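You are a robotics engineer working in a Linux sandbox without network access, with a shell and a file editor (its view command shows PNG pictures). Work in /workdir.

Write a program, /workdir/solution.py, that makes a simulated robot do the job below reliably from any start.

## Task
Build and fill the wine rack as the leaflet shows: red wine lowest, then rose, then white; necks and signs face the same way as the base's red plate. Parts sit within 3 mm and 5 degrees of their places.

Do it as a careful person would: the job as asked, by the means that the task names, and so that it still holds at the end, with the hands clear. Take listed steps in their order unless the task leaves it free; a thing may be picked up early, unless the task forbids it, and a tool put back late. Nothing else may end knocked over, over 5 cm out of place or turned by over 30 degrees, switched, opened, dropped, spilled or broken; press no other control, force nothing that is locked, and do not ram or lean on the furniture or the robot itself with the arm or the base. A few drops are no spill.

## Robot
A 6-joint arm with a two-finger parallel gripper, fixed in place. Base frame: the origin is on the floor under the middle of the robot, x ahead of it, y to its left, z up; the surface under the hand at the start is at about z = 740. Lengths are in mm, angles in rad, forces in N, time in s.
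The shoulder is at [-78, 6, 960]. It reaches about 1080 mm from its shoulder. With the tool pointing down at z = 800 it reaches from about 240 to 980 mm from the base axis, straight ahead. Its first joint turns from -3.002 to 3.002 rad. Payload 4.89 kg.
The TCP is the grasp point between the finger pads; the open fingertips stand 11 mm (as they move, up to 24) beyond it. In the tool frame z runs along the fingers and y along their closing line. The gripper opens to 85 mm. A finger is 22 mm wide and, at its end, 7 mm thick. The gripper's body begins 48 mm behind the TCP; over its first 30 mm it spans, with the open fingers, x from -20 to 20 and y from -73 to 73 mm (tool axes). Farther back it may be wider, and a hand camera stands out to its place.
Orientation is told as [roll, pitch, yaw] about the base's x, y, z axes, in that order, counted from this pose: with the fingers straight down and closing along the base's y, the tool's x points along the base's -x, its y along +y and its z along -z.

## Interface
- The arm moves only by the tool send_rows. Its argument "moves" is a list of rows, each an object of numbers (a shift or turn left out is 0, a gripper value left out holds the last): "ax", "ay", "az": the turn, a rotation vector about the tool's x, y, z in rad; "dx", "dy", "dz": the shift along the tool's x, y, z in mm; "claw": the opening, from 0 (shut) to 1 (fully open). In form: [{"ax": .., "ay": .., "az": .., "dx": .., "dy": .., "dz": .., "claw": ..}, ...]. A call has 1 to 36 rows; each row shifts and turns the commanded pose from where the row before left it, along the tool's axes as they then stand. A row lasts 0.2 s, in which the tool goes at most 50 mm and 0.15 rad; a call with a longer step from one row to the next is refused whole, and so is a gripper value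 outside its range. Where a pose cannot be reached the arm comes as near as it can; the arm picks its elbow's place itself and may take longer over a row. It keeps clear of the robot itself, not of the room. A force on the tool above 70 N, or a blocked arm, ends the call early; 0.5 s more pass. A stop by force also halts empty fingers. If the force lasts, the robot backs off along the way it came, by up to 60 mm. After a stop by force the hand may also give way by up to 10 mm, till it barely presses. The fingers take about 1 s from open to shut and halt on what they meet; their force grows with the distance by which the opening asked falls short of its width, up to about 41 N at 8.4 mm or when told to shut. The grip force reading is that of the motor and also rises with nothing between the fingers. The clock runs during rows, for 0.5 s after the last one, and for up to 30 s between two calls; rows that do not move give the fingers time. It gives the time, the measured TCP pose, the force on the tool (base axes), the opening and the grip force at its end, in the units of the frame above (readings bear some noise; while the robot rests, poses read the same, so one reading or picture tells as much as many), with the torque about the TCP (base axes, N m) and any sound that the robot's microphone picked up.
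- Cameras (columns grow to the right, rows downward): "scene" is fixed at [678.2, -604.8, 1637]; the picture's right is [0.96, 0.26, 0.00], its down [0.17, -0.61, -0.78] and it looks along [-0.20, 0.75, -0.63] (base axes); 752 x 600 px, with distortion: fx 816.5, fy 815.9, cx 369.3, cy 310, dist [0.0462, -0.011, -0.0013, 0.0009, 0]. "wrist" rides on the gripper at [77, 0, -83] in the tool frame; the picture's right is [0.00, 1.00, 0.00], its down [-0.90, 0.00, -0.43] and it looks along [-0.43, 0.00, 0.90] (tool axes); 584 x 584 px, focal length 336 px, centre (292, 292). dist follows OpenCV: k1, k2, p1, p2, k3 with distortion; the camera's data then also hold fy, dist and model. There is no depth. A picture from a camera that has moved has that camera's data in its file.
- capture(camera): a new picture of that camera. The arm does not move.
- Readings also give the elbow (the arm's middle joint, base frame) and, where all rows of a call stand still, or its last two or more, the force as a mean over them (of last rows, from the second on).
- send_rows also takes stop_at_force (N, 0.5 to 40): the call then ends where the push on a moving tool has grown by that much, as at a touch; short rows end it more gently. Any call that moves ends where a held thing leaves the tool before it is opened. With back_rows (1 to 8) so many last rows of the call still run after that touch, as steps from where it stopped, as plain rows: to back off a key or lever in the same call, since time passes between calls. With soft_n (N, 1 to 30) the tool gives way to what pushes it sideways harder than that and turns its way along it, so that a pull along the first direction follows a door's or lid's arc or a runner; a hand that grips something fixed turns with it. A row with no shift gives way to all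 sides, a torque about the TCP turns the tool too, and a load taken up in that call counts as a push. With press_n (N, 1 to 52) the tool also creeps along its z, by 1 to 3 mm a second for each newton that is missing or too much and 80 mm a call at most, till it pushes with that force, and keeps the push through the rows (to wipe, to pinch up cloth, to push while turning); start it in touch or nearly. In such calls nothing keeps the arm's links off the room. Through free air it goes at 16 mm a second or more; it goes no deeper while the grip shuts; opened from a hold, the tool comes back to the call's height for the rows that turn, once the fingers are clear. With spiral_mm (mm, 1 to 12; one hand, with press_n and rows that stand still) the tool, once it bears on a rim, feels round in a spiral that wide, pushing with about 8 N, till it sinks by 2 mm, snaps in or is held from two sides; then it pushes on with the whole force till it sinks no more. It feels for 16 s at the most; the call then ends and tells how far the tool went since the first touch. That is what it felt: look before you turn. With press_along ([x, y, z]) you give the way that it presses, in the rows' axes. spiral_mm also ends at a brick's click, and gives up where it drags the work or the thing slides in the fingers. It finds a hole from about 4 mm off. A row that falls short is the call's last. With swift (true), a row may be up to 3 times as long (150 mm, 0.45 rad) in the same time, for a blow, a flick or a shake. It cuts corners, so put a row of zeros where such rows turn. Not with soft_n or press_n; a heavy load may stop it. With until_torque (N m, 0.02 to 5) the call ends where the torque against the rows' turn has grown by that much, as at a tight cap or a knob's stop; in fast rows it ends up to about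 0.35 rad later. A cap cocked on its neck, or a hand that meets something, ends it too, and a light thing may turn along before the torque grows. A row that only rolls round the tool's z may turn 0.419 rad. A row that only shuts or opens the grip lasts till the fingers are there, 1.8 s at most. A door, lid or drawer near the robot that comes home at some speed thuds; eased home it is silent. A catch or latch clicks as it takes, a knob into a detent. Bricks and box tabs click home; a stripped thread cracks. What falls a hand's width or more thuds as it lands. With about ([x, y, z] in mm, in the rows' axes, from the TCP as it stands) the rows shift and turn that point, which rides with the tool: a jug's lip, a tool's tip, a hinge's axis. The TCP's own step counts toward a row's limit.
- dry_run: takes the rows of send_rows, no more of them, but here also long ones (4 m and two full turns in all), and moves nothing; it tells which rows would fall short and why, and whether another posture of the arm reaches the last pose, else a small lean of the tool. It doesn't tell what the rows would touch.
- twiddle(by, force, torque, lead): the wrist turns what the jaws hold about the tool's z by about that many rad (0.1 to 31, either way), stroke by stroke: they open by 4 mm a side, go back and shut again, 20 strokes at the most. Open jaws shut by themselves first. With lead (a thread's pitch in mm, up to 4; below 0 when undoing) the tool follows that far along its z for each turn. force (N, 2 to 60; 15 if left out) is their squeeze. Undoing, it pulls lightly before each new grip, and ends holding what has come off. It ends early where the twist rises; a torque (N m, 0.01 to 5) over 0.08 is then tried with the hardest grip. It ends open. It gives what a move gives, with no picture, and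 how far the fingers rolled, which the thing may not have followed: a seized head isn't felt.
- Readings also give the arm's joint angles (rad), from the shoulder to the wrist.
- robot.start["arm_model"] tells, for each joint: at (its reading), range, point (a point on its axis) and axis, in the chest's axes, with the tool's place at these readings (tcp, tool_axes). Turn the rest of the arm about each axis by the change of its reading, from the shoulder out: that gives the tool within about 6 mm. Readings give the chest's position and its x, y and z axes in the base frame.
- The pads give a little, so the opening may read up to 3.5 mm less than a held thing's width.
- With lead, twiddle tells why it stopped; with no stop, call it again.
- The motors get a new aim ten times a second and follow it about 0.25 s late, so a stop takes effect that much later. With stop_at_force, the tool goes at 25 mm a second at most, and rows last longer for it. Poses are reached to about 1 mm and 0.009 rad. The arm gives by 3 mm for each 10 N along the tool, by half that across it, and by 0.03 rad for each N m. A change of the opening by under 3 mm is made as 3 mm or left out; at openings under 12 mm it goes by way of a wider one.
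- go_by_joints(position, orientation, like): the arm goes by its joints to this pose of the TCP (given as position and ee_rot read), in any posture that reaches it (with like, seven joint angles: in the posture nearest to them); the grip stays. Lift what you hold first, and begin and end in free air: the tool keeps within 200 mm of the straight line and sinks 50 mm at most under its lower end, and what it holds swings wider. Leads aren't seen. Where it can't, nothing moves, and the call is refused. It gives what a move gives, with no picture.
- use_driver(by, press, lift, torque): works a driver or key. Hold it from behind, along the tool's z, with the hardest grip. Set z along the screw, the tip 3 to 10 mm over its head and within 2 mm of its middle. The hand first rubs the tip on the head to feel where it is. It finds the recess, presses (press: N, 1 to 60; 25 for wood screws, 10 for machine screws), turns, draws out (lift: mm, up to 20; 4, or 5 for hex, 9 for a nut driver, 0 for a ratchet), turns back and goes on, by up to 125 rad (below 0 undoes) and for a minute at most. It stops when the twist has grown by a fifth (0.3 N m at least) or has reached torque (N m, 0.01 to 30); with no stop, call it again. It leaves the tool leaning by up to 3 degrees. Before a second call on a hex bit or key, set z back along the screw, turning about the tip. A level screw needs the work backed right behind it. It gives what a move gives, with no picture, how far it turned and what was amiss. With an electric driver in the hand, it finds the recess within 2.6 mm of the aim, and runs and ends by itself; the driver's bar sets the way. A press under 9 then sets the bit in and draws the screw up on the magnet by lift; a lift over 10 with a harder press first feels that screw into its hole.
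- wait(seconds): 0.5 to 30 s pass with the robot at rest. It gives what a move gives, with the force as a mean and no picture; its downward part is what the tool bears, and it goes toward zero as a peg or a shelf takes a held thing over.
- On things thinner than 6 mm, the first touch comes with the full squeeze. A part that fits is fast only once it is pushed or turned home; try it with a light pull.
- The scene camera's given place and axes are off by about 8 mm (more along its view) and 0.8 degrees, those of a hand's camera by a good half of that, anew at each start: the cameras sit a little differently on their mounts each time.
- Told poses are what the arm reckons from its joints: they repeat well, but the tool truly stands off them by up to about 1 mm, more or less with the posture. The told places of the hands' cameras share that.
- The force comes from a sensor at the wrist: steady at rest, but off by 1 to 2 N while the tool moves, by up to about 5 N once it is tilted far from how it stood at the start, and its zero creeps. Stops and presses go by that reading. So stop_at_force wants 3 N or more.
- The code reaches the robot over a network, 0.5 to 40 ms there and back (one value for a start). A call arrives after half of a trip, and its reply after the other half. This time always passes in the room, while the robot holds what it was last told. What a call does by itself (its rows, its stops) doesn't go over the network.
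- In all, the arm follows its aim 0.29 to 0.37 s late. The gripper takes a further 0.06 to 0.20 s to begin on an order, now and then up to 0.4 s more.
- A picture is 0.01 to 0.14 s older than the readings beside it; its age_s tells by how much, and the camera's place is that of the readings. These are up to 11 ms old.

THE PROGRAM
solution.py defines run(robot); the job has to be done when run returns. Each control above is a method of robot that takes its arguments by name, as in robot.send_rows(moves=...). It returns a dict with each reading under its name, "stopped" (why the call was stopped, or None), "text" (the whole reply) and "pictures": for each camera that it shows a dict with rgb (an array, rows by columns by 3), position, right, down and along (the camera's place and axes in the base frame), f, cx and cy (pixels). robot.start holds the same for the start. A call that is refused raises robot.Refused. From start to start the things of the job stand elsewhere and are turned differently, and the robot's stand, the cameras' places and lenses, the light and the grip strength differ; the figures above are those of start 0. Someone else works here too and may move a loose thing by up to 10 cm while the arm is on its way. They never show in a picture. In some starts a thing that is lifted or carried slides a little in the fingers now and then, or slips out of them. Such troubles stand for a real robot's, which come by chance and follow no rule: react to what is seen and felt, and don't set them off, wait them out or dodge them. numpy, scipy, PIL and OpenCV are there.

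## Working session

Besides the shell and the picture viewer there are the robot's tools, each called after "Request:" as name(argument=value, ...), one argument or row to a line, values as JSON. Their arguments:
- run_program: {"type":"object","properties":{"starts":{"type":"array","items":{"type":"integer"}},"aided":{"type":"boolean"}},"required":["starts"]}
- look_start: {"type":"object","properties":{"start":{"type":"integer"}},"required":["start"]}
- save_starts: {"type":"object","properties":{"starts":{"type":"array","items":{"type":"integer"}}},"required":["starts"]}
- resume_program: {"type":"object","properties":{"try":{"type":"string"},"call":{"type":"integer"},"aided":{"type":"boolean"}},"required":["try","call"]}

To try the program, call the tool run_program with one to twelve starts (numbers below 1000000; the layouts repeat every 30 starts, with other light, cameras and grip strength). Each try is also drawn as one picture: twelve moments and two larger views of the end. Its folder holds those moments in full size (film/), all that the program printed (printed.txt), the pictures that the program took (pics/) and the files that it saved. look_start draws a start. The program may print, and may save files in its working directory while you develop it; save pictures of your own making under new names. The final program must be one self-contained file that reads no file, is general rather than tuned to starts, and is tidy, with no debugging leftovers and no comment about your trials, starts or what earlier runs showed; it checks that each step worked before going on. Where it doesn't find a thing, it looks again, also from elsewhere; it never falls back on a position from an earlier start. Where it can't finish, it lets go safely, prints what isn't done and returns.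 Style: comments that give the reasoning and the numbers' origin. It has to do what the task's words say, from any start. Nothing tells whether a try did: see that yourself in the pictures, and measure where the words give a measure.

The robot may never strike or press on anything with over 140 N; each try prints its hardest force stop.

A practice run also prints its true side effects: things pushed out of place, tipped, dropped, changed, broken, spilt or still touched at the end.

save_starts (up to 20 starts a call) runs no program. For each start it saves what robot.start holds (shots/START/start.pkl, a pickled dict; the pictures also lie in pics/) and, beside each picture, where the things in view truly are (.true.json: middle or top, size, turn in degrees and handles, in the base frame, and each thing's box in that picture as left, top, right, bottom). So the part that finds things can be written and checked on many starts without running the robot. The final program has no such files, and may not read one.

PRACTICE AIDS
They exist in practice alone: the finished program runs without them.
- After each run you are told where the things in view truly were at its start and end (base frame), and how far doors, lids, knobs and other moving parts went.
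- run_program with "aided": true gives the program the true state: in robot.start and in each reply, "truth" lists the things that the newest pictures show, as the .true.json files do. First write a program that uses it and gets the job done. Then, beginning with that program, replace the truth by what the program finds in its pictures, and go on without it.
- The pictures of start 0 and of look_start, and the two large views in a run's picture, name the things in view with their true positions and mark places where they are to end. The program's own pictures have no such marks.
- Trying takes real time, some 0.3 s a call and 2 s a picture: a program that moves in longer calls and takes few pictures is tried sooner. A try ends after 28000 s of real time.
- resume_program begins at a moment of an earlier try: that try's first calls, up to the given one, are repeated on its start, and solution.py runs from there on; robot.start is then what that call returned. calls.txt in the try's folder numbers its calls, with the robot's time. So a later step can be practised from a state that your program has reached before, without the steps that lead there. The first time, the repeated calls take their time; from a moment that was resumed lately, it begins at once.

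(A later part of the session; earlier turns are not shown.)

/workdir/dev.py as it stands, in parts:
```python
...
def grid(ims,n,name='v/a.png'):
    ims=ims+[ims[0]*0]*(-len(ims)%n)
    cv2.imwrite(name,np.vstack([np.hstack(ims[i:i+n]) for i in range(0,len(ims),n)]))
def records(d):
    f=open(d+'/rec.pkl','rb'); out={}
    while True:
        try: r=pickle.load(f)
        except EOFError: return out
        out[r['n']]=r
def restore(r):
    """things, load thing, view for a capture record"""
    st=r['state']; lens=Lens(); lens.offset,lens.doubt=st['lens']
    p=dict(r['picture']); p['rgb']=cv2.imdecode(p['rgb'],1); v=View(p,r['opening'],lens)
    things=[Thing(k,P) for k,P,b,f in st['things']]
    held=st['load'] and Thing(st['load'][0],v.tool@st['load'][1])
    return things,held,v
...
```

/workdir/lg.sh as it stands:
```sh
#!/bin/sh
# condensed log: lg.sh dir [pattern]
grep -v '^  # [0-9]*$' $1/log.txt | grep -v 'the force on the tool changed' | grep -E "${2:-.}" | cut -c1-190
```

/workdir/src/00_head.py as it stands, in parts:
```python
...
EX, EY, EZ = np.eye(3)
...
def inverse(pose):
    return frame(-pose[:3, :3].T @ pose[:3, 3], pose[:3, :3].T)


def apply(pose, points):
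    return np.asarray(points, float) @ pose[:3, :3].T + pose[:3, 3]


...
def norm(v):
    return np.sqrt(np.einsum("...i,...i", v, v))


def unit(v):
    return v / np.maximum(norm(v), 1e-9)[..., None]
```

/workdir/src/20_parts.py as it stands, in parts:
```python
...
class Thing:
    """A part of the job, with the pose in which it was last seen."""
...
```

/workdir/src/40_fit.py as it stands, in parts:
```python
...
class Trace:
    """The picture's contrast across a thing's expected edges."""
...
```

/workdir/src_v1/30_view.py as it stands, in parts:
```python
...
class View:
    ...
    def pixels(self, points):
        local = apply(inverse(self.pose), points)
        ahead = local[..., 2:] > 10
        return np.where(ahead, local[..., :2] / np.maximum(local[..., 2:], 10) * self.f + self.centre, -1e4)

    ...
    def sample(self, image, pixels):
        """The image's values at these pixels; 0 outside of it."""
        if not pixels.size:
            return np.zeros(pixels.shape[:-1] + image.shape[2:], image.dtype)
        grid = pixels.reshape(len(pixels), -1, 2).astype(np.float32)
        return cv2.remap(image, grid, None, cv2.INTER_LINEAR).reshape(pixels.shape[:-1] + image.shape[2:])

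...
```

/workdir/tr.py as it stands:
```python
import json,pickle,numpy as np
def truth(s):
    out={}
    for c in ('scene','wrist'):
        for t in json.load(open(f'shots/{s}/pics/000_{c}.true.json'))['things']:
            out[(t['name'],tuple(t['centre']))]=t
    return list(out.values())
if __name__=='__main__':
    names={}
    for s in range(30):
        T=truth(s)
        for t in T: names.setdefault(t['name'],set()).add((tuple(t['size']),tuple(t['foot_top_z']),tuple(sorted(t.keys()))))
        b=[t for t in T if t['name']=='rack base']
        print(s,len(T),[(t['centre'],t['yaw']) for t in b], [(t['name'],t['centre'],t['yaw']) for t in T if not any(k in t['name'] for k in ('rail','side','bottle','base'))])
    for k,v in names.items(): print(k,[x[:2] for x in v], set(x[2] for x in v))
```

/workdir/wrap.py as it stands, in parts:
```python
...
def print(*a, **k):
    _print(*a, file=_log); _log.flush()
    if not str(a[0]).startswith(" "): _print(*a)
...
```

Request:
run_program(
  starts=[126,138,149,124,132,133,136,127],
)

```text
start 126: the program ran to its end; ended at 958 s after 447 calls; force stops 0; side effects: none; picture: runs/022_start126/film.png
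truly, at the start (base frame, mm): rack base middle [598.0, 474.0, 758.0], turned 72.0 degrees; dark neck rail middle [347.0, 654.0, 762.0], turned -45.0 degrees; oak bottle rail middle [229.0, 574.0, 758.0], turned -45.0 degrees; red wine quarter bottle middle [840.0, 392.0, 834.0], turned 132.0 degrees; red wine quarter bottle middle [782.0, 592.0, 834.0], turned 85.0 degrees; pale side board middle [640.0, 282.0, 773.0], turned 47.0 degrees; pale side board middle [691.0, 267.0, 773.0], turned 46.0 degrees; dark neck rail middle [363.0, 704.0, 762.0], turned -38.0 degrees; oak bottle rail middle [282.0, 619.0, 758.0], turned -46.0 degrees; rose wine quarter bottle middle [851.0, 23.0, 834.0], turned 116.0 degrees; rose wine quarter bottle middle [1028.0, 495.0, 834.0], turned -152.0 degrees; pale side board middle [742.0, 251.0, 773.0], turned 46.0 degrees; pale side board middle [770.0, 213.0, 773.0], turned 36.0 degrees; dark neck rail middle [425.0, 723.0, 762.0], turned -50.0 degrees; oak bottle rail middle [325.0, 629.0, 758.0], turned -45.0 degrees; white wine quarter bottle middle [902.0, 212.0, 834.0], turned -8.0 degrees
truly, at the end (base frame, mm): rack base middle [598.0, 474.0, 758.0], turned 72.0 degrees; dark neck rail middle [651.0, 459.0, 942.0], turned -108.0 degrees; oak bottle rail middle [546.0, 491.0, 782.0], turned -108.0 degrees; red wine quarter bottle middle [577.0, 439.0, 812.0], turned 73.0 degrees; red wine quarter bottle middle [602.0, 515.0, 812.0], turned -107.0 degrees; pale side board middle [570.0, 387.0, 821.0], turned 162.0 degrees; pale side board middle [626.0, 562.0, 821.0], turned 162.0 degrees; dark neck rail middle [651.0, 458.0, 864.0], turned -108.0 degrees; oak bottle rail middle [546.0, 491.0, 860.0], turned -108.0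 degrees; rose wine quarter bottle middle [604.0, 515.0, 890.0], turned 72.0 degrees; rose wine quarter bottle middle [578.0, 439.0, 890.0], turned -108.0 degrees; pale side board middle [626.0, 563.0, 977.0], turned -18.0 degrees; pale side board middle [571.0, 388.0, 977.0], turned -18.0 degrees; dark neck rail middle [650.0, 457.0, 786.0], turned -108.0 degrees; oak bottle rail middle [546.0, 492.0, 938.0], turned -108.0 degrees; white wine quarter bottle middle [602.0, 516.0, 968.0], turned -108.0 degrees
The rose wine does not sit well.
The rack is built and filled.
real s 890 cpu 72

start 138: the program ran to its end; ended at 553 s after 265 calls; force stops 0; side effects: none; picture: runs/022_start138/film.png
truly, at the start (base frame, mm): rack base middle [529.0, 496.0, 758.0], turned -30.0 degrees; dark neck rail middle [317.0, 718.0, 762.0], turned -46.0 degrees; oak bottle rail middle [229.0, 591.0, 758.0], turned -42.0 degrees; red wine quarter bottle middle [711.0, 395.0, 834.0], turned -42.0 degrees; red wine quarter bottle middle [860.0, 100.0, 834.0], turned 141.0 degrees; pale side board middle [603.0, 316.0, 773.0], turned 39.0 degrees; pale side board middle [623.0, 270.0, 773.0], turned 47.0 degrees; dark neck rail middle [348.0, 749.0, 762.0], turned -45.0 degrees; oak bottle rail middle [232.0, 647.0, 758.0], turned -47.0 degrees; rose wine quarter bottle middle [752.0, 607.0, 834.0], turned -70.0 degrees; rose wine quarter bottle middle [590.0, 686.0, 834.0], turned -164.0 degrees; pale side board middle [670.0, 260.0, 773.0], turned 41.0 degrees; pale side board middle [737.0, 248.0, 773.0], turned 39.0 degrees; dark neck rail middle [373.0, 783.0, 762.0], turned -43.0 degrees; oak bottle rail middle [272.0, 676.0, 758.0], turned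 -45.0 degrees; white wine quarter bottle middle [984.0, 446.0, 834.0], turned -146.0 degrees
truly, at the end (base frame, mm): rack base middle [529.0, 496.0, 758.0], turned -30.0 degrees; dark neck rail middle [502.0, 448.0, 786.0], turned 150.0 degrees; oak bottle rail middle [229.0, 591.0, 758.0], turned -42.0 degrees; red wine quarter bottle middle [499.0, 523.0, 812.0], turned 150.0 degrees; red wine quarter bottle middle [568.0, 483.0, 812.0], turned -30.0 degrees; pale side board middle [451.0, 542.0, 899.0], turned 60.0 degrees; pale side board middle [623.0, 270.0, 773.0], turned 47.0 degrees; dark neck rail middle [503.0, 448.0, 864.0], turned 150.0 degrees; oak bottle rail middle [558.0, 544.0, 860.0], turned -30.0 degrees; rose wine quarter bottle middle [571.0, 485.0, 890.0], turned 150.0 degrees; rose wine quarter bottle middle [500.0, 523.0, 890.0], turned 150.0 degrees; pale side board middle [670.0, 260.0, 773.0], turned 41.0 degrees; pale side board middle [450.0, 542.0, 821.0], turned 60.0 degrees; dark neck rail middle [373.0, 783.0, 762.0], turned -43.0 degrees; oak bottle rail middle [557.0, 544.0, 782.0], turned -30.0 degrees; white wine quarter bottle middle [984.0, 446.0, 834.0], turned -146.0 degrees
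SHORT [0.94 1.   1.19 2.84 2.29 0.72] [] [9.05 0.01]
Setback: the arm fell short of its aim.
The rose wine does not sit well.
Stopped, as no rose wine can be brought to its place. Not done: rose wine, oak rail, dark rail, white wine, white wine, side board, side board, black sign, red sign.
real s 562 cpu 54

start 149: the program ran to its end; ended at 1050 s after 502 calls; force stops 0; side effects: none; picture: runs/022_start149/film.png
truly, at the start (base frame, mm): rack base middle [639.0, 668.0, 758.0], turned 48.0 degrees; dark neck rail middle [208.0, 682.0, 762.0], turned -46.0 degrees; oak bottle rail middle [85.0, 578.0, 758.0], turned -44.0 degrees; red wine quarter bottle middle [384.0, 369.0, 834.0], turned -145.0 degrees; red wine quarter bottle middle [792.0, 311.0, 834.0], turned 177.0 degrees; pale side board middle [446.0, 319.0, 773.0], turned 33.0 degrees; pale side board middle [495.0, 275.0, 773.0], turned 39.0 degrees; dark neck rail middle [220.0, 730.0, 762.0], turned -49.0 degrees; oak bottle rail middle [146.0, 604.0, 758.0], turned -48.0 degrees; rose wine quarter bottle middle [845.0, 512.0, 834.0], turned -150.0 degrees; rose wine quarter bottle middle [608.0, 408.0, 834.0], turned 90.0 degrees; pale side board middle [525.0, 230.0, 773.0], turned 45.0 degrees; pale side board middle [553.0, 198.0, 773.0], turned 53.0 degrees; dark neck rail middle [265.0, 770.0, 762.0], turned -47.0 degrees; oak bottle rail middle [142.0, 681.0, 758.0], turned -45.0 degrees; white wine quarter bottle middle [724.0, 415.0, 834.0], turned -123.0 degrees
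truly, at the end (base frame, mm): rack base middle [557.0, 573.0, 758.0], turned 48.0 degrees; dark neck rail middle [600.0, 537.0, 942.0], turned -131.0 degrees; oak bottle rail middle [517.0, 610.0, 860.0], turned -131.0 degrees; red wine quarter bottle middle [578.0, 609.0, 812.0], turned -132.0 degrees; red wine quarter bottle middle [524.0, 549.0, 812.0], turned -132.0 degrees; pale side board middle [498.0, 504.0, 899.0], turned -41.0 degrees; pale side board middle [619.0, 642.0, 821.0], turned -41.0 degrees; dark neck rail middle [600.0, 537.0, 864.0], turned -132.0 degrees; oak bottle rail middle [516.0, 610.0, 782.0], turned -132.0 degrees; rose wine quarter bottle middle [578.0, 610.0, 890.0], turned 49.0 degrees; rose wine quarter bottle middle [525.0, 549.0, 890.0], turned 46.0 degrees; pale side board middle [498.0, 504.0, 977.0], turned 139.0 degrees; pale side board middle [619.0, 643.0, 977.0], turned 139.0 degrees; dark neck rail middle [599.0, 537.0, 786.0], turned -132.0 degrees; oak bottle rail middle [517.0, 610.0, 938.0], turned -131.0 degrees; white wine quarter bottle middle [579.0, 609.0, 968.0], turned 49.0 degrees
Setback: the arm was stopped: stopped in row 7: the held thing left the tool; the commanded pose is now the measured one.
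The side board has slipped out.
The white wine does not sit well.
The white wine does not sit well.
The rack is built and filled.
real s 991 cpu 82

start 124: the program ran to its end; ended at 1241 s after 550 calls; force stops 0; side effects: none; picture: runs/022_start124/film.png
truly, at the start (base frame, mm): rack base middle [415.0, 598.0, 758.0], turned -37.0 degrees; dark neck rail middle [159.0, 859.0, 762.0], turned -46.0 degrees; oak bottle rail middle [100.0, 728.0, 758.0], turned -44.0 degrees; red wine quarter bottle middle [739.0, 434.0, 834.0], turned -69.0 degrees; red wine quarter bottle middle [842.0, 301.0, 834.0], turned -61.0 degrees; pale side board middle [490.0, 421.0, 773.0], turned 55.0 degrees; pale side board middle [544.0, 394.0, 773.0], turned 50.0 degrees; dark neck rail middle [255.0, 834.0, 762.0], turned -49.0 degrees; oak bottle rail middle [145.0, 740.0, 758.0], turned -49.0 degrees; rose wine quarter bottle middle [388.0, 414.0, 834.0], turned -46.0 degrees; rose wine quarter bottle middle [644.0, 558.0, 834.0], turned -169.0 degrees; pale side board middle [572.0, 354.0, 773.0], turned 50.0 degrees; pale side board middle [605.0, 327.0, 773.0], turned 42.0 degrees; dark neck rail middle [416.0, 890.0, 762.0], turned -41.0 degrees; oak bottle rail middle [176.0, 785.0, 758.0], turned -44.0 degrees; white wine quarter bottle middle [743.0, 635.0, 834.0], turned 119.0 degrees
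truly, at the end (base frame, mm): rack base middle [415.0, 598.0, 758.0], turned -37.0 degrees; dark neck rail middle [381.0, 553.0, 864.0], turned 143.0 degrees; oak bottle rail middle [448.0, 641.0, 782.0], turned 143.0 degrees; red wine quarter bottle middle [388.0, 628.0, 812.0], turned 143.0 degrees; red wine quarter bottle middle [451.0, 579.0, 812.0], turned 143.0 degrees; pale side board middle [340.0, 652.0, 899.0], turned 53.0 degrees; pale side board middle [341.0, 652.0, 821.0], turned 53.0 degrees; dark neck rail middle [381.0, 553.0, 786.0], turned 143.0 degrees; oak bottle rail middle [447.0, 640.0, 860.0], turned 143.0 degrees; rose wine quarter bottle middle [387.0, 627.0, 890.0], turned 143.0 degrees; rose wine quarter bottle middle [451.0, 580.0, 890.0], turned -37.0 degrees; pale side board middle [487.0, 541.0, 977.0], turned 53.0 degrees; pale side board middle [340.0, 651.0, 977.0], turned -127.0 degrees; dark neck rail middle [381.0, 552.0, 942.0], turned 143.0 degrees; oak bottle rail middle [447.0, 640.0, 938.0], turned 143.0 degrees; white wine quarter bottle middle [387.0, 628.0, 968.0], turned -37.0 degrees
SHORT [ 0.85  0.53  1.7   2.23  1.61 -1.64] [] [8.13 0.  ]
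Setback: the arm fell short of its aim.
The rose wine does not sit well.
The rack is built and filled.
real s 1130 cpu 134

start 132: the program ran to its end; ended at 1030 s after 481 calls; force stops 0; side effects: none; picture: runs/022_start132/film.png
truly, at the start (base frame, mm): rack base middle [538.0, 545.0, 758.0], turned -51.0 degrees; dark neck rail middle [304.0, 730.0, 762.0], turned -47.0 degrees; oak bottle rail middle [193.0, 647.0, 758.0], turned -45.0 degrees; red wine quarter bottle middle [889.0, 351.0, 834.0], turned 177.0 degrees; red wine quarter bottle middle [790.0, 336.0, 834.0], turned 134.0 degrees; pale side board middle [579.0, 342.0, 773.0], turned 50.0 degrees; pale side board middle [605.0, 307.0, 773.0], turned 46.0 degrees; dark neck rail middle [231.0, 541.0, 762.0], turned -46.0 degrees; oak bottle rail middle [221.0, 667.0, 758.0], turned -45.0 degrees; rose wine quarter bottle middle [754.0, 428.0, 834.0], turned -78.0 degrees; rose wine quarter bottle middle [689.0, 677.0, 834.0], turned -17.0 degrees; pale side board middle [639.0, 287.0, 773.0], turned 40.0 degrees; pale side board middle [673.0, 266.0, 773.0], turned 45.0 degrees; dark neck rail middle [379.0, 827.0, 762.0], turned -28.0 degrees; oak bottle rail middle [269.0, 686.0, 758.0], turned 127.0 degrees; white wine quarter bottle middle [862.0, 111.0, 834.0], turned -31.0 degrees
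truly, at the end (base frame, mm): rack base middle [538.0, 545.0, 758.0], turned -51.0 degrees; dark neck rail middle [495.0, 510.0, 786.0], turned 129.0 degrees; oak bottle rail middle [581.0, 580.0, 860.0], turned 129.0 degrees; red wine quarter bottle middle [569.0, 518.0, 812.0], turned -51.0 degrees; red wine quarter bottle middle [519.0, 580.0, 812.0], turned -51.0 degrees; pale side board middle [479.0, 616.0, 899.0], turned 39.0 degrees; pale side board middle [595.0, 474.0, 977.0], turned 39.0 degrees; dark neck rail middle [495.0, 511.0, 942.0], turned -51.0 degrees; oak bottle rail middle [580.0, 580.0, 938.0], turned -51.0 degrees; rose wine quarter bottle middle [519.0, 581.0, 890.0], turned -51.0 degrees; rose wine quarter bottle middle [568.0, 519.0, 890.0], turned 129.0 degrees; pale side board middle [596.0, 474.0, 899.0], turned 39.0 degrees; pale side board middle [480.0, 617.0, 977.0], turned 39.0 degrees; dark neck rail middle [495.0, 510.0, 864.0], turned 129.0 degrees; oak bottle rail middle [581.0, 579.0, 782.0], turned -51.0 degrees; white wine quarter bottle middle [518.0, 581.0, 968.0], turned 129.0 degrees
The rose wine does not sit well.
The rack is built and filled.
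real s 946 cpu 80

start 133: the program ran to its end; ended at 422 s after 187 calls; force stops 0; side effects: none; picture: runs/022_start133/film.png
truly, at the start (base frame, mm): rack base middle [477.0, 514.0, 758.0], turned -44.0 degrees; dark neck rail middle [197.0, 699.0, 762.0], turned -44.0 degrees; oak bottle rail middle [100.0, 629.0, 758.0], turned -55.0 degrees; red wine quarter bottle middle [729.0, -5.0, 834.0], turned 114.0 degrees; red wine quarter bottle middle [722.0, 388.0, 834.0], turned -66.0 degrees; pale side board middle [473.0, 279.0, 773.0], turned 45.0 degrees; pale side board middle [519.0, 234.0, 773.0], turned 52.0 degrees; dark neck rail middle [236.0, 709.0, 762.0], turned -46.0 degrees; oak bottle rail middle [337.0, 407.0, 758.0], turned -24.0 degrees; rose wine quarter bottle middle [770.0, 274.0, 834.0], turned -126.0 degrees; rose wine quarter bottle middle [616.0, 369.0, 834.0], turned 125.0 degrees; pale side board middle [553.0, 197.0, 773.0], turned 51.0 degrees; pale side board middle [616.0, 188.0, 773.0], turned 42.0 degrees; dark neck rail middle [281.0, 726.0, 762.0], turned -45.0 degrees; oak bottle rail middle [184.0, 635.0, 758.0], turned -50.0 degrees; white wine quarter bottle middle [829.0, 197.0, 834.0], turned -102.0 degrees
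truly, at the end (base frame, mm): rack base middle [477.0, 514.0, 758.0], turned -44.0 degrees; dark neck rail middle [208.0, 711.0, 762.0], turned -48.0 degrees; oak bottle rail middle [100.0, 629.0, 758.0], turned -55.0 degrees; red wine quarter bottle middle [452.0, 547.0, 812.0], turned -44.0 degrees; red wine quarter bottle middle [512.0, 494.0, 812.0], turned 137.0 degrees; pale side board middle [473.0, 279.0, 773.0], turned 45.0 degrees; pale side board middle [410.0, 578.0, 821.0], turned 47.0 degrees; dark neck rail middle [236.0, 710.0, 762.0], turned -47.0 degrees; oak bottle rail middle [514.0, 554.0, 782.0], turned 136.0 degrees; rose wine quarter bottle middle [770.0, 274.0, 834.0], turned -126.0 degrees; rose wine quarter bottle middle [616.0, 369.0, 834.0], turned 125.0 degrees; pale side board middle [543.0, 451.0, 821.0], turned 46.0 degrees; pale side board middle [616.0, 188.0, 773.0], turned 42.0 degrees; dark neck rail middle [438.0, 474.0, 786.0], turned -43.0 degrees; oak bottle rail middle [514.0, 554.0, 860.0], turned 137.0 degrees; white wine quarter bottle middle [829.0, 197.0, 834.0], turned -102.0 degrees
Setback: the arm was stopped: stopped in row 7: the held thing left the tool; the commanded pose is now the measured one.
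The dark rail has slipped out.
Stopped, as no dark rail can be brought to its place. Not done: dark rail, rose wine, rose wine, side board, side board, oak rail, dark rail, white wine, white wine, side board, side board, black sign, red sign.
real s 448 cpu 72

start 136: the program ran to its end; ended at 967 s after 438 calls; force stops 0; side effects: none; picture: runs/022_start136/film.png
truly, at the start (base frame, mm): rack base middle [345.0, 586.0, 758.0], turned -135.0 degrees; dark neck rail middle [145.0, 743.0, 762.0], turned -44.0 degrees; oak bottle rail middle [116.0, 584.0, 758.0], turned -43.0 degrees; red wine quarter bottle middle [607.0, 578.0, 834.0], turned -78.0 degrees; red wine quarter bottle middle [703.0, 320.0, 834.0], turned 179.0 degrees; pale side board middle [442.0, 363.0, 773.0], turned 47.0 degrees; pale side board middle [502.0, 342.0, 773.0], turned 48.0 degrees; dark neck rail middle [189.0, 767.0, 762.0], turned -43.0 degrees; oak bottle rail middle [76.0, 675.0, 758.0], turned -44.0 degrees; rose wine quarter bottle middle [417.0, 442.0, 834.0], turned -150.0 degrees; rose wine quarter bottle middle [293.0, 390.0, 834.0], turned -128.0 degrees; pale side board middle [531.0, 304.0, 773.0], turned 44.0 degrees; pale side board middle [519.0, 242.0, 773.0], turned 44.0 degrees; dark neck rail middle [209.0, 805.0, 762.0], turned -44.0 degrees; oak bottle rail middle [96.0, 722.0, 758.0], turned -45.0 degrees; white wine quarter bottle middle [748.0, 155.0, 834.0], turned -170.0 degrees
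truly, at the end (base frame, mm): rack base middle [345.0, 586.0, 758.0], turned -135.0 degrees; dark neck rail middle [307.0, 625.0, 786.0], turned -135.0 degrees; oak bottle rail middle [384.0, 547.0, 938.0], turned -135.0 degrees; red wine quarter bottle middle [380.0, 608.0, 812.0], turned -135.0 degrees; red wine quarter bottle middle [322.0, 553.0, 812.0], turned -135.0 degrees; pale side board middle [411.0, 652.0, 899.0], turned 135.0 degrees; pale side board middle [410.0, 651.0, 821.0], turned -45.0 degrees; dark neck rail middle [307.0, 626.0, 942.0], turned -135.0 degrees; oak bottle rail middle [384.0, 547.0, 860.0], turned -135.0 degrees; rose wine quarter bottle middle [323.0, 552.0, 890.0], turned -135.0 degrees; rose wine quarter bottle middle [379.0, 610.0, 890.0], turned -135.0 degrees; pale side board middle [411.0, 651.0, 977.0], turned -45.0 degrees; pale side board middle [280.0, 521.0, 977.0], turned 135.0 degrees; dark neck rail middle [307.0, 625.0, 864.0], turned -135.0 degrees; oak bottle rail middle [384.0, 547.0, 782.0], turned -135.0 degrees; white wine quarter bottle middle [379.0, 609.0, 968.0], turned -135.0 degrees
The black sign does not sit well.
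The rack is built and filled.
real s 931 cpu 99

start 127: the program ran to its end; ended at 1179 s after 534 calls; force stops 0; side effects: none; picture: runs/022_start127/film.png
truly, at the start (base frame, mm): rack base middle [412.0, 558.0, 758.0], turned -46.0 degrees; dark neck rail middle [217.0, 734.0, 762.0], turned -45.0 degrees; oak bottle rail middle [115.0, 627.0, 758.0], turned -37.0 degrees; red wine quarter bottle middle [354.0, 405.0, 834.0], turned 0.0 degrees; red wine quarter bottle middle [645.0, 148.0, 834.0], turned -54.0 degrees; pale side board middle [474.0, 389.0, 773.0], turned 37.0 degrees; pale side board middle [521.0, 363.0, 773.0], turned 40.0 degrees; dark neck rail middle [213.0, 800.0, 762.0], turned -45.0 degrees; oak bottle rail middle [97.0, 731.0, 758.0], turned -45.0 degrees; rose wine quarter bottle middle [738.0, 636.0, 834.0], turned 96.0 degrees; rose wine quarter bottle middle [487.0, 696.0, 834.0], turned -144.0 degrees; pale side board middle [563.0, 335.0, 773.0], turned 42.0 degrees; pale side board middle [578.0, 293.0, 773.0], turned 45.0 degrees; dark neck rail middle [271.0, 816.0, 762.0], turned -43.0 degrees; oak bottle rail middle [135.0, 754.0, 758.0], turned 136.0 degrees; white wine quarter bottle middle [782.0, 316.0, 834.0], turned -28.0 degrees
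truly, at the end (base frame, mm): rack base middle [412.0, 558.0, 758.0], turned -46.0 degrees; dark neck rail middle [372.0, 519.0, 942.0], turned 134.0 degrees; oak bottle rail middle [451.0, 596.0, 782.0], turned 134.0 degrees; red wine quarter bottle middle [389.0, 592.0, 812.0], turned 134.0 degrees; red wine quarter bottle middle [445.0, 535.0, 812.0], turned 134.0 degrees; pale side board middle [475.0, 492.0, 899.0], turned 44.0 degrees; pale side board middle [476.0, 492.0, 821.0], turned 44.0 degrees; dark neck rail middle [372.0, 519.0, 864.0], turned -46.0 degrees; oak bottle rail middle [451.0, 596.0, 860.0], turned -46.0 degrees; rose wine quarter bottle middle [391.0, 593.0, 890.0], turned 135.0 degrees; rose wine quarter bottle middle [445.0, 535.0, 890.0], turned 134.0 degrees; pale side board middle [475.0, 492.0, 977.0], turned 44.0 degrees; pale side board middle [347.0, 624.0, 977.0], turned 44.0 degrees; dark neck rail middle [372.0, 520.0, 786.0], turned -46.0 degrees; oak bottle rail middle [451.0, 596.0, 938.0], turned -46.0 degrees; white wine quarter bottle middle [445.0, 535.0, 968.0], turned 134.0 degrees
The red wine does not sit well.
The rack is built and filled.
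real s 1115 cpu 128
```

```bash
cd /workdir && sh lg.sh runs/022_start138 | awk '/ == 9 /,0' | cut -c1-150 | head -90; echo; sh lg.sh runs/022_start133 | tail -42 | cut -c1-150
```

```text
 == 9 rose wine True t 434 cost 5.78 1.2 [-0.  1.  0.]
   locate rose wine 1 0.96 88.0 [0.434 0.   ]
   locate rose wine 1 0.76 314.0 [0.594 0.016]
   gripped None 51.9 28.1 [-2.3 -0.1 12. ] [9.12  0.011]
SHORT [0.94 1.   1.19 2.84 2.29 0.72] [] [9.05 0.01]
Setback: the arm fell short of its aim.
   at 9 [588. 687. 872.] 51.9
   in hand [0.79] [-1.1  -0.04  0.29] [ 0.     0.015 -0.   ]
   locate base 10 0.81 205.0 [0.867 0.006]
   in hand [0.87] [ 0.   -0.04 -0.22] [ 0.001 -0.003 -0.001]
   locate base 10 0.82 358.0 [0.509 0.   ]
   off [0.71 0.7  0.25] 0.0044
   down [-0.31 -0.6  -0.75] [-2.   1.3  4.3]
   locate base 10 0.72 741.0 [0.528 0.002]
   locate rose wine 1 0.71 169.0 [0.554 0.005]
   sits rose wine True [ 0.04  0.06 -0.  ] 0.005
   locate rose wine 1 0.64 160.0 [1.445 0.007]
   sits rose wine True [-0.31  2.18 -0.  ] 0.007
 == 10 side board True t 476 cost 2.0 0.0 [-0.  0.  1.]
   locate side board 1 0.82 142.0 [0.107 0.   ]
   locate side board 1 0.87 325.0 [0.197 0.   ]
   gripped None 16.1 29.4 [-1.   0.8  0.8] [0.291 0.009]
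   in hand [0.87] [ 0.2  -0.   -0.02] [0.    0.001 0.   ]
   locate base 11 0.69 557.0 [0.416 0.002]
   in hand [0.92] [-0.02  0.06  0.01] [ 0.    -0.001 -0.001]
   locate base 11 0.63 531.0 [0.203 0.003]
   off [-0.36  1.05 -0.21] 0.0037
   down [ 0.16  0.25 -0.19] [-0.5  0.4  0.7]
   locate base 11 0.69 668.0 [0.224 0.003]
   locate side board 1 0.88 154.0 [0.548 0.005]
   seat 0.6
   locate side board 1 0.89 153.0 [0.676 0.003]
   sits side board True [ 0.02  0.68 -0.  ] 0.003
   locate rose wine 1 0.71 101.0 [0.045 0.   ]
   sits rose wine True [-0.01  0.03  0.  ] 0.0
   locate rose wine 1 0.58 151.0 [1.316 0.011]
   sits rose wine True [-0.01  2.42  0.  ] 0.011
 == 11 side board True t 512 cost 3.0 1.0 [-0.  0.  1.]
   locate side board 1 1.0 97.0 [0.052 0.001]
   locate side board 1 0.89 296.0 [0.221 0.001]
   gripped None 16.1 29.2 [-0.2  0.4  0.3] [0.357 0.009]
   in hand [0.94] [-0.22 -0.1   0.17] [ 0.001 -0.002 -0.   ]
   locate base 12 0.68 744.0 [0.271 0.002]
   in hand [0.9] [ 0.03 -0.07 -0.2 ] [ 0.001 -0.001  0.001]
   locate base 12 0.63 554.0 [0.326 0.001]
   off [-0.61  0.36 -0.16] 0.0048
   down [ 0.01  0.14 -0.14] [-1.3 -0.4  6.1]
   locate base 12 0.63 582.0 [0.297 0.003]
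   locate side board 1 0.88 142.0 [0.486 0.002]
   seat 0.2
   locate side board 1 0.88 141.0 [0.471 0.002]
   sits side board True [ 0.09  0.46 -0.  ] 0.002
   locate rose wine 1 0.49 159.0 [0.715 0.006]
   sits rose wine True [-0.12  0.31  0.  ] 0.006
   locate rose wine 1 0.67 86.0 [0.577 0.   ]
   sits rose wine True [-0.29  2.92  0.  ] 0.0
The rose wine does not sit well.
Stopped, as no rose wine can be brought to its place. Not done: rose wine, oak rail, dark rail, white wine, white wine, side board, side board, black 
real s 562 cpu 54

   locate red wine 1 0.65 133.0 [1.373 0.005]
   sits red wine True [ 0.08 -0.53 -0.  ] 0.005
 == 5 side board True t 326 cost 2.0 0.0 [0. 0. 1.]
   locate side board 1 0.97 129.0 [0.383 0.   ]
   locate side board 1 0.89 307.0 [0.051 0.   ]
   gripped None 16.1 26.7 [ 0.3 -0.5  0.2] [0.545 0.006]
   in hand [0.95] [-0.02  0.12 -0.19] [0.    0.004 0.   ]
   locate base 6 0.73 453.0 [0.188 0.   ]
   in hand [0.96] [-0.38 -0.08  3.58] [ 0.    -0.011 -0.001]
   locate base 6 0.87 461.0 [0.539 0.   ]
   off [-0.27  0.01  3.28] 0.0125
   down [-0.93  0.39  0.42] [0.6 0.3 0.4]
   locate base 6 0.79 660.0 [0.517 0.001]
   locate side board 1 0.89 148.0 [0.573 0.007]
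   seat 0.5
   locate side board 1 0.89 149.0 [0.902 0.001]
   sits side board True [-0.76 -0.49 -0.  ] 0.001
   locate side board 1 0.89 135.0 [1.111 0.021]
   seat 0.7
   locate side board 1 0.86 123.0 [0.171 0.001]
   sits side board True [-0.48 -0.04 -0.  ] 0.001
   locate red wine 1 0.71 131.0 [0.383 0.002]
   sits red wine True [-1.16  2.15 -0.  ] 0.002
   locate red wine 1 0.64 134.0 [0.723 0.004]
   sits red wine True [-0.25 -0.45 -0.  ] 0.004
 == 6 oak rail True t 361 cost 2.0 0.0 [-0.  0.  1.]
   locate oak rail 1 0.85 163.0 [0.175 0.001]
   locate oak rail 1 0.93 446.0 [0.374 0.001]
   gripped None 16.1 26.8 [0.5 0.1 0.1] [1.253 0.004]
   in hand [0.98] [-0.22  0.09 -0.29] [-0.001 -0.006 -0.001]
   locate base 7 0.84 599.0 [0.452 0.001]
   in hand [0.98] [-0.07 -0.03 -0.51] [-0.001 -0.006  0.   ]
   locate base 7 0.86 640.0 [0.183 0.001]
   off [-0.04 -0.69  0.09] 0.0068
   down [-0.16  0.29  0.51] [0.6 0.4 0.5]
   locate base 7 0.83 724.0 [0.112 0.   ]
   locate oak rail 1 0.93 183.0 [0.667 0.004]
   seat 1.1
   locate oak rail 1 0.94 180.0 [0.165 0.001]
   sits oak rail True [-0.16  0.01  0.  ] 0.001
Stopped, as no dark rail can be brought to its place. Not done: dark rail, rose wine, rose wine, side board, side board, oak rail, dark rail, white wi
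real s 448 cpu 72
```

```bash
cd /workdir && sh lg.sh runs/022_start138 | awk '/ == 8 /,/ == 9 /' | cut -c1-150; for d in runs/022_*; do echo $d; sh lg.sh $d "==|sits.*wine" | awk '/==/{if(l)print l; l=($4=="wine"?$2" "$3":":"");next} {sub(/.*True/,"");sub(/-?0\. +\].*/,"");printf "%s",""; m=m $0; l=l $0 "]"} END{print l}' | tr -s ' ' | tr '\n' ';' ; echo; done
```

```text
 == 8 rose wine True t 389 cost 3.62 1.2 [-0.  1.  0.]
   locate rose wine 1 0.9 86.0 [0.434 0.027]
   locate rose wine 1 0.81 309.0 [0.213 0.008]
   gripped None 51.7 27.9 [-2.1  0.7  0.9] [0.307 0.007]
   in hand [0.89] [-1.43  0.17 -1.9 ] [-0.     0.014  0.   ]
   locate base 9 0.87 270.0 [0.177 0.002]
   in hand [0.97] [ 1.26 -0.01 -0.56] [ 0.    -0.034 -0.   ]
   locate base 9 0.87 361.0 [0.408 0.001]
   off [-0.9  -1.67 -1.28] 0.0277
   down [0.1  0.57 1.48] [-1.   1.1 -1.1]
   locate base 9 0.84 795.0 [0.429 0.   ]
   locate rose wine 1 0.67 169.0 [1.105 0.003]
   sits rose wine True [-0.04  1.07  0.  ] 0.003
 == 9 rose wine True t 434 cost 5.78 1.2 [-0.  1.  0.]
runs/022_start124
2 red: [-0.26 -0.71 ];3 red:;3 red: [ 0.8 -1.04 ] [-0.42 0.39 ]; [ 0.53 0.15 ] [-0.5 -0.62 ]; [-0.06 0.27 ] [-1.05 0.7 ];8 rose: [ 0.14 -4.49 ];8 rose: [-0.13 0.58 ];9 rose:;9 rose: [0.38 0.44 ] [0.47 0.56 ]; [0.36 1.37 ] [ 0.25 -0.04 ]; [0.74 0.41 ] [ 0.78 -0.32 ];14 white: [-0.08 0.57 ];15 white:;15 white: [0.13 0.01 ] [-0.33 1.37 ]; [-0. 0.65 ] [0.15 0.8 ]; [0.37 0.43 ] [-0.05 1.05 ];;
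runs/022_start126
2 red: [0.48 0.48 ];3 red: [ 0.31 0.61 ] [0.32 0.47 ]; [ 0.18 0.6 ] [ 0.36 0.69 ]; [ 0.28 1.63 ] [ 0.55 0.49 ];8 rose: [-0.36 -1.92 ];8 rose: [-0.34 -1.3 ];9 rose:;9 rose: [-0.08 -0.2 ] [-0.3 -1.18 ]; [-0.02 0.25 ] [-0.39 -0.86 ]; [-0.74 -0.09 ] [-0.23 -1.18 ];14 white: [-0.34 0.82 ];15 white: [ 0.08 -0.38 ] [-0.08 1.02 ]; [ 0.26 -0.05 ] [-0.42 1.04 ]; [ 0.05 -0.11 ] [0.38 0.49 ];;
runs/022_start127
2 red: [-0.02 -0.57 ];3 red:;3 red: [-0.46 -1.67 ] [ 0.03 -0.83 ];3 red: [-0.34 0.1 ] [ 0.08 -0.9 ]; [ 0.6 -0.18 ] [0.22 0.41 ]; [-0.38 0.09 ] [-0.32 -0.62 ];8 rose: [-0.44 0.92 ];9 rose:;9 rose:;9 rose: [0.2 0.08 ] [0. 1.85 ]; [-0.16 0.14 ] [-0.29 1.23 ]; [ 0. -0.22 ] [-0.06 1.81 ];14 white: [-0.65 0.62 ];15 white:;15 white: [-0.06 0.51 ] [-0.72 1.15 ]; [0.01 1.01 ] [-0.06 2.34 ]; [0.04 0.82 ] [-0.32 2.33 ];;
runs/022_start132
2 red: [-0.39 -0.63 ];3 red:;3 red: [-0.12 -0.09 ] [-0.66 -0.94 ]; [-0.38 -0.26 ] [-0.56 0.47 ]; [-0.4 -0.27 ] [-0.78 0.1 ];8 rose: [-0.55 2.5 ];8 rose: [-0.24 0.53 ];9 rose:;9 rose: [ 0.41 -0.09 ] [-0.13 0.5 ]; [-0.58 -1.33 ] [-0.59 -0.76 ]; [ 0.02 -1.4 ] [-0.29 0.51 ];14 white: [-0.56 -0.26 ];15 white:;15 white: [-0.38 -1.64 ] [-0.78 0.54 ]; [-0.57 -0.76 ] [-0.18 0.12 ]; [-0.46 -1.21 ] [-0.3 0.2 ]; [ 0.01 -1.1 ];;
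runs/022_start133
2 red: [ 0.15 -1.68 ];3 red: [-0.58 1.24 ] [-0.1 -1.73 ]; [-0.98 2.12 ] [ 0.08 -0.53 ]; [-1.16 2.15 ] [-0.25 -0.45 ];;
runs/022_start136
2 red: [-0.79 0.3 ];3 red: [-0.63 -0.83 ] [-0.33 0.16 ]; [-0.48 -0.81 ] [-0.19 0.93 ]; [ 0.23 -0.96 ] [-0.2 0.2 ];8 rose: [-0.06 -1.15 ];9 rose: [-0.19 -0.13 ] [-0.11 -0.45 ]; [-0.29 0.66 ] [-0.01 -1.42 ]; [-0.09 0.06 ] [-0.2 -1.16 ];14 white: [ 0.18 -0.21 ];15 white: [-0.32 1.13 ] [-0.44 -0.16 ]; [ 0.11 1.96 ] [-0.1 -0.56 ]; [-0.16 1.56 ] [-0.18 -0.83 ];;
runs/022_start138
2 red: [-0.26 -0.87 ];3 red: [ 0.33 0.18 ] [-0.42 -1.13 ]; [ 0.37 -0.28 ] [-0.67 -0.08 ]; [ 0.44 1.57 ] [-0.43 -1.38 ];8 rose: [-0.04 1.07 ];9 rose: [ 0.04 0.06 ] [-0.31 2.18 ]; [-0.01 0.03 ] [-0.01 2.42 ]; [-0.12 0.31 ] [-0.29 2.92 ];
runs/022_start149
2 red: [ 0.52 -0.15 ];3 red: [ 0.55 0.46 ] [ 0.51 -0.18 ]; [ 0.27 0.13 ] [ 0.42 -0.24 ]; [ 0.35 1.71 ] [ 0.92 0.07 ];8 rose: [0.14 0.57 ];9 rose: [0.11 0.21 ] [-0.09 1.3 ]; [0.25 1.47 ] [-0.07 0.42 ]; [0.27 1.26 ] [0.01 0.63 ];14 white: [0.05 1.97 ];14 white: [-0.15 0.08 ];15 white: [ 0.14 -1.99 ] [0.34 0.86 ];15 white: [ 0.17 -1.79 ] [0.32 0.86 ]; [ 0.42 -0.9 ] [-0.11 -0.03 ]; [ 0.26 -1.39 ] [0.1 0.67 ];;
```

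```bash
cd /workdir && cat > q.py <<'E'
from dev import *
def rect(v,b,z0=-12,z1=200,k=6):
    e=apply(inverse(b.pose),v.eye); t=unit(e*[1,1,0]); s=np.cross(EZ,t)
    z,y=np.meshgrid(np.arange(z0,z1,1/k),np.arange(-30,30,1/k))
    P=apply(b.pose,z[...,None]*EZ+y[...,None]*s)
    im=np.clip(v.sample(v.rgb,v.pixels(P))[:,:,::-1]*1.3,0,255).astype('u1')
    tr=Trace(v,b,[],3); L=apply(inverse(b.pose),tr.points); d=L-e; u=-(e@t)/(d@t); X=e+d*u[:,None]
    for x in X: cv2.circle(im,(int((x[2]-z0)*k*16),int((x@s+30)*k*16)),20,(255,255,0),-1,cv2.LINE_AA,4)
    cv2.putText(im,f'{round(norm(e[:2]))},{round(e[2])}',(500,30),0,.8,(255,255,255),2)
    return im
if __name__=='__main__':
  R=records('runs/022_start138'); ims=[]
  for n in R:
    if R[n]['name']!='capture': continue
    st=(R.get(n+1) or R[n])['state']; things,held,v=restore(R[n])
    if held or R[n-1]['state']['load'] or not (R.get(n-3) and R[n-3]['state']['load']): continue
    b=[Thing(k,P) for k,P,pl,f in st['things'] if k=='rose wine' and P[2,2]<.5]
    for t in b: ims.append(rect(v,t)); print(n,t.middle)
  grid(ims,2)
E
python q.py; cp q.py rect.py
```

```text
208 [569.263 483.407 890.   ]
228 [570.018 485.039 890.   ]
228 [499.811 522.707 890.   ]
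246 [570.818 484.982 890.   ]
246 [500.253 522.747 890.   ]
264 [570.377 486.363 890.   ]
264 [499.619 523.422 890.   ]
```

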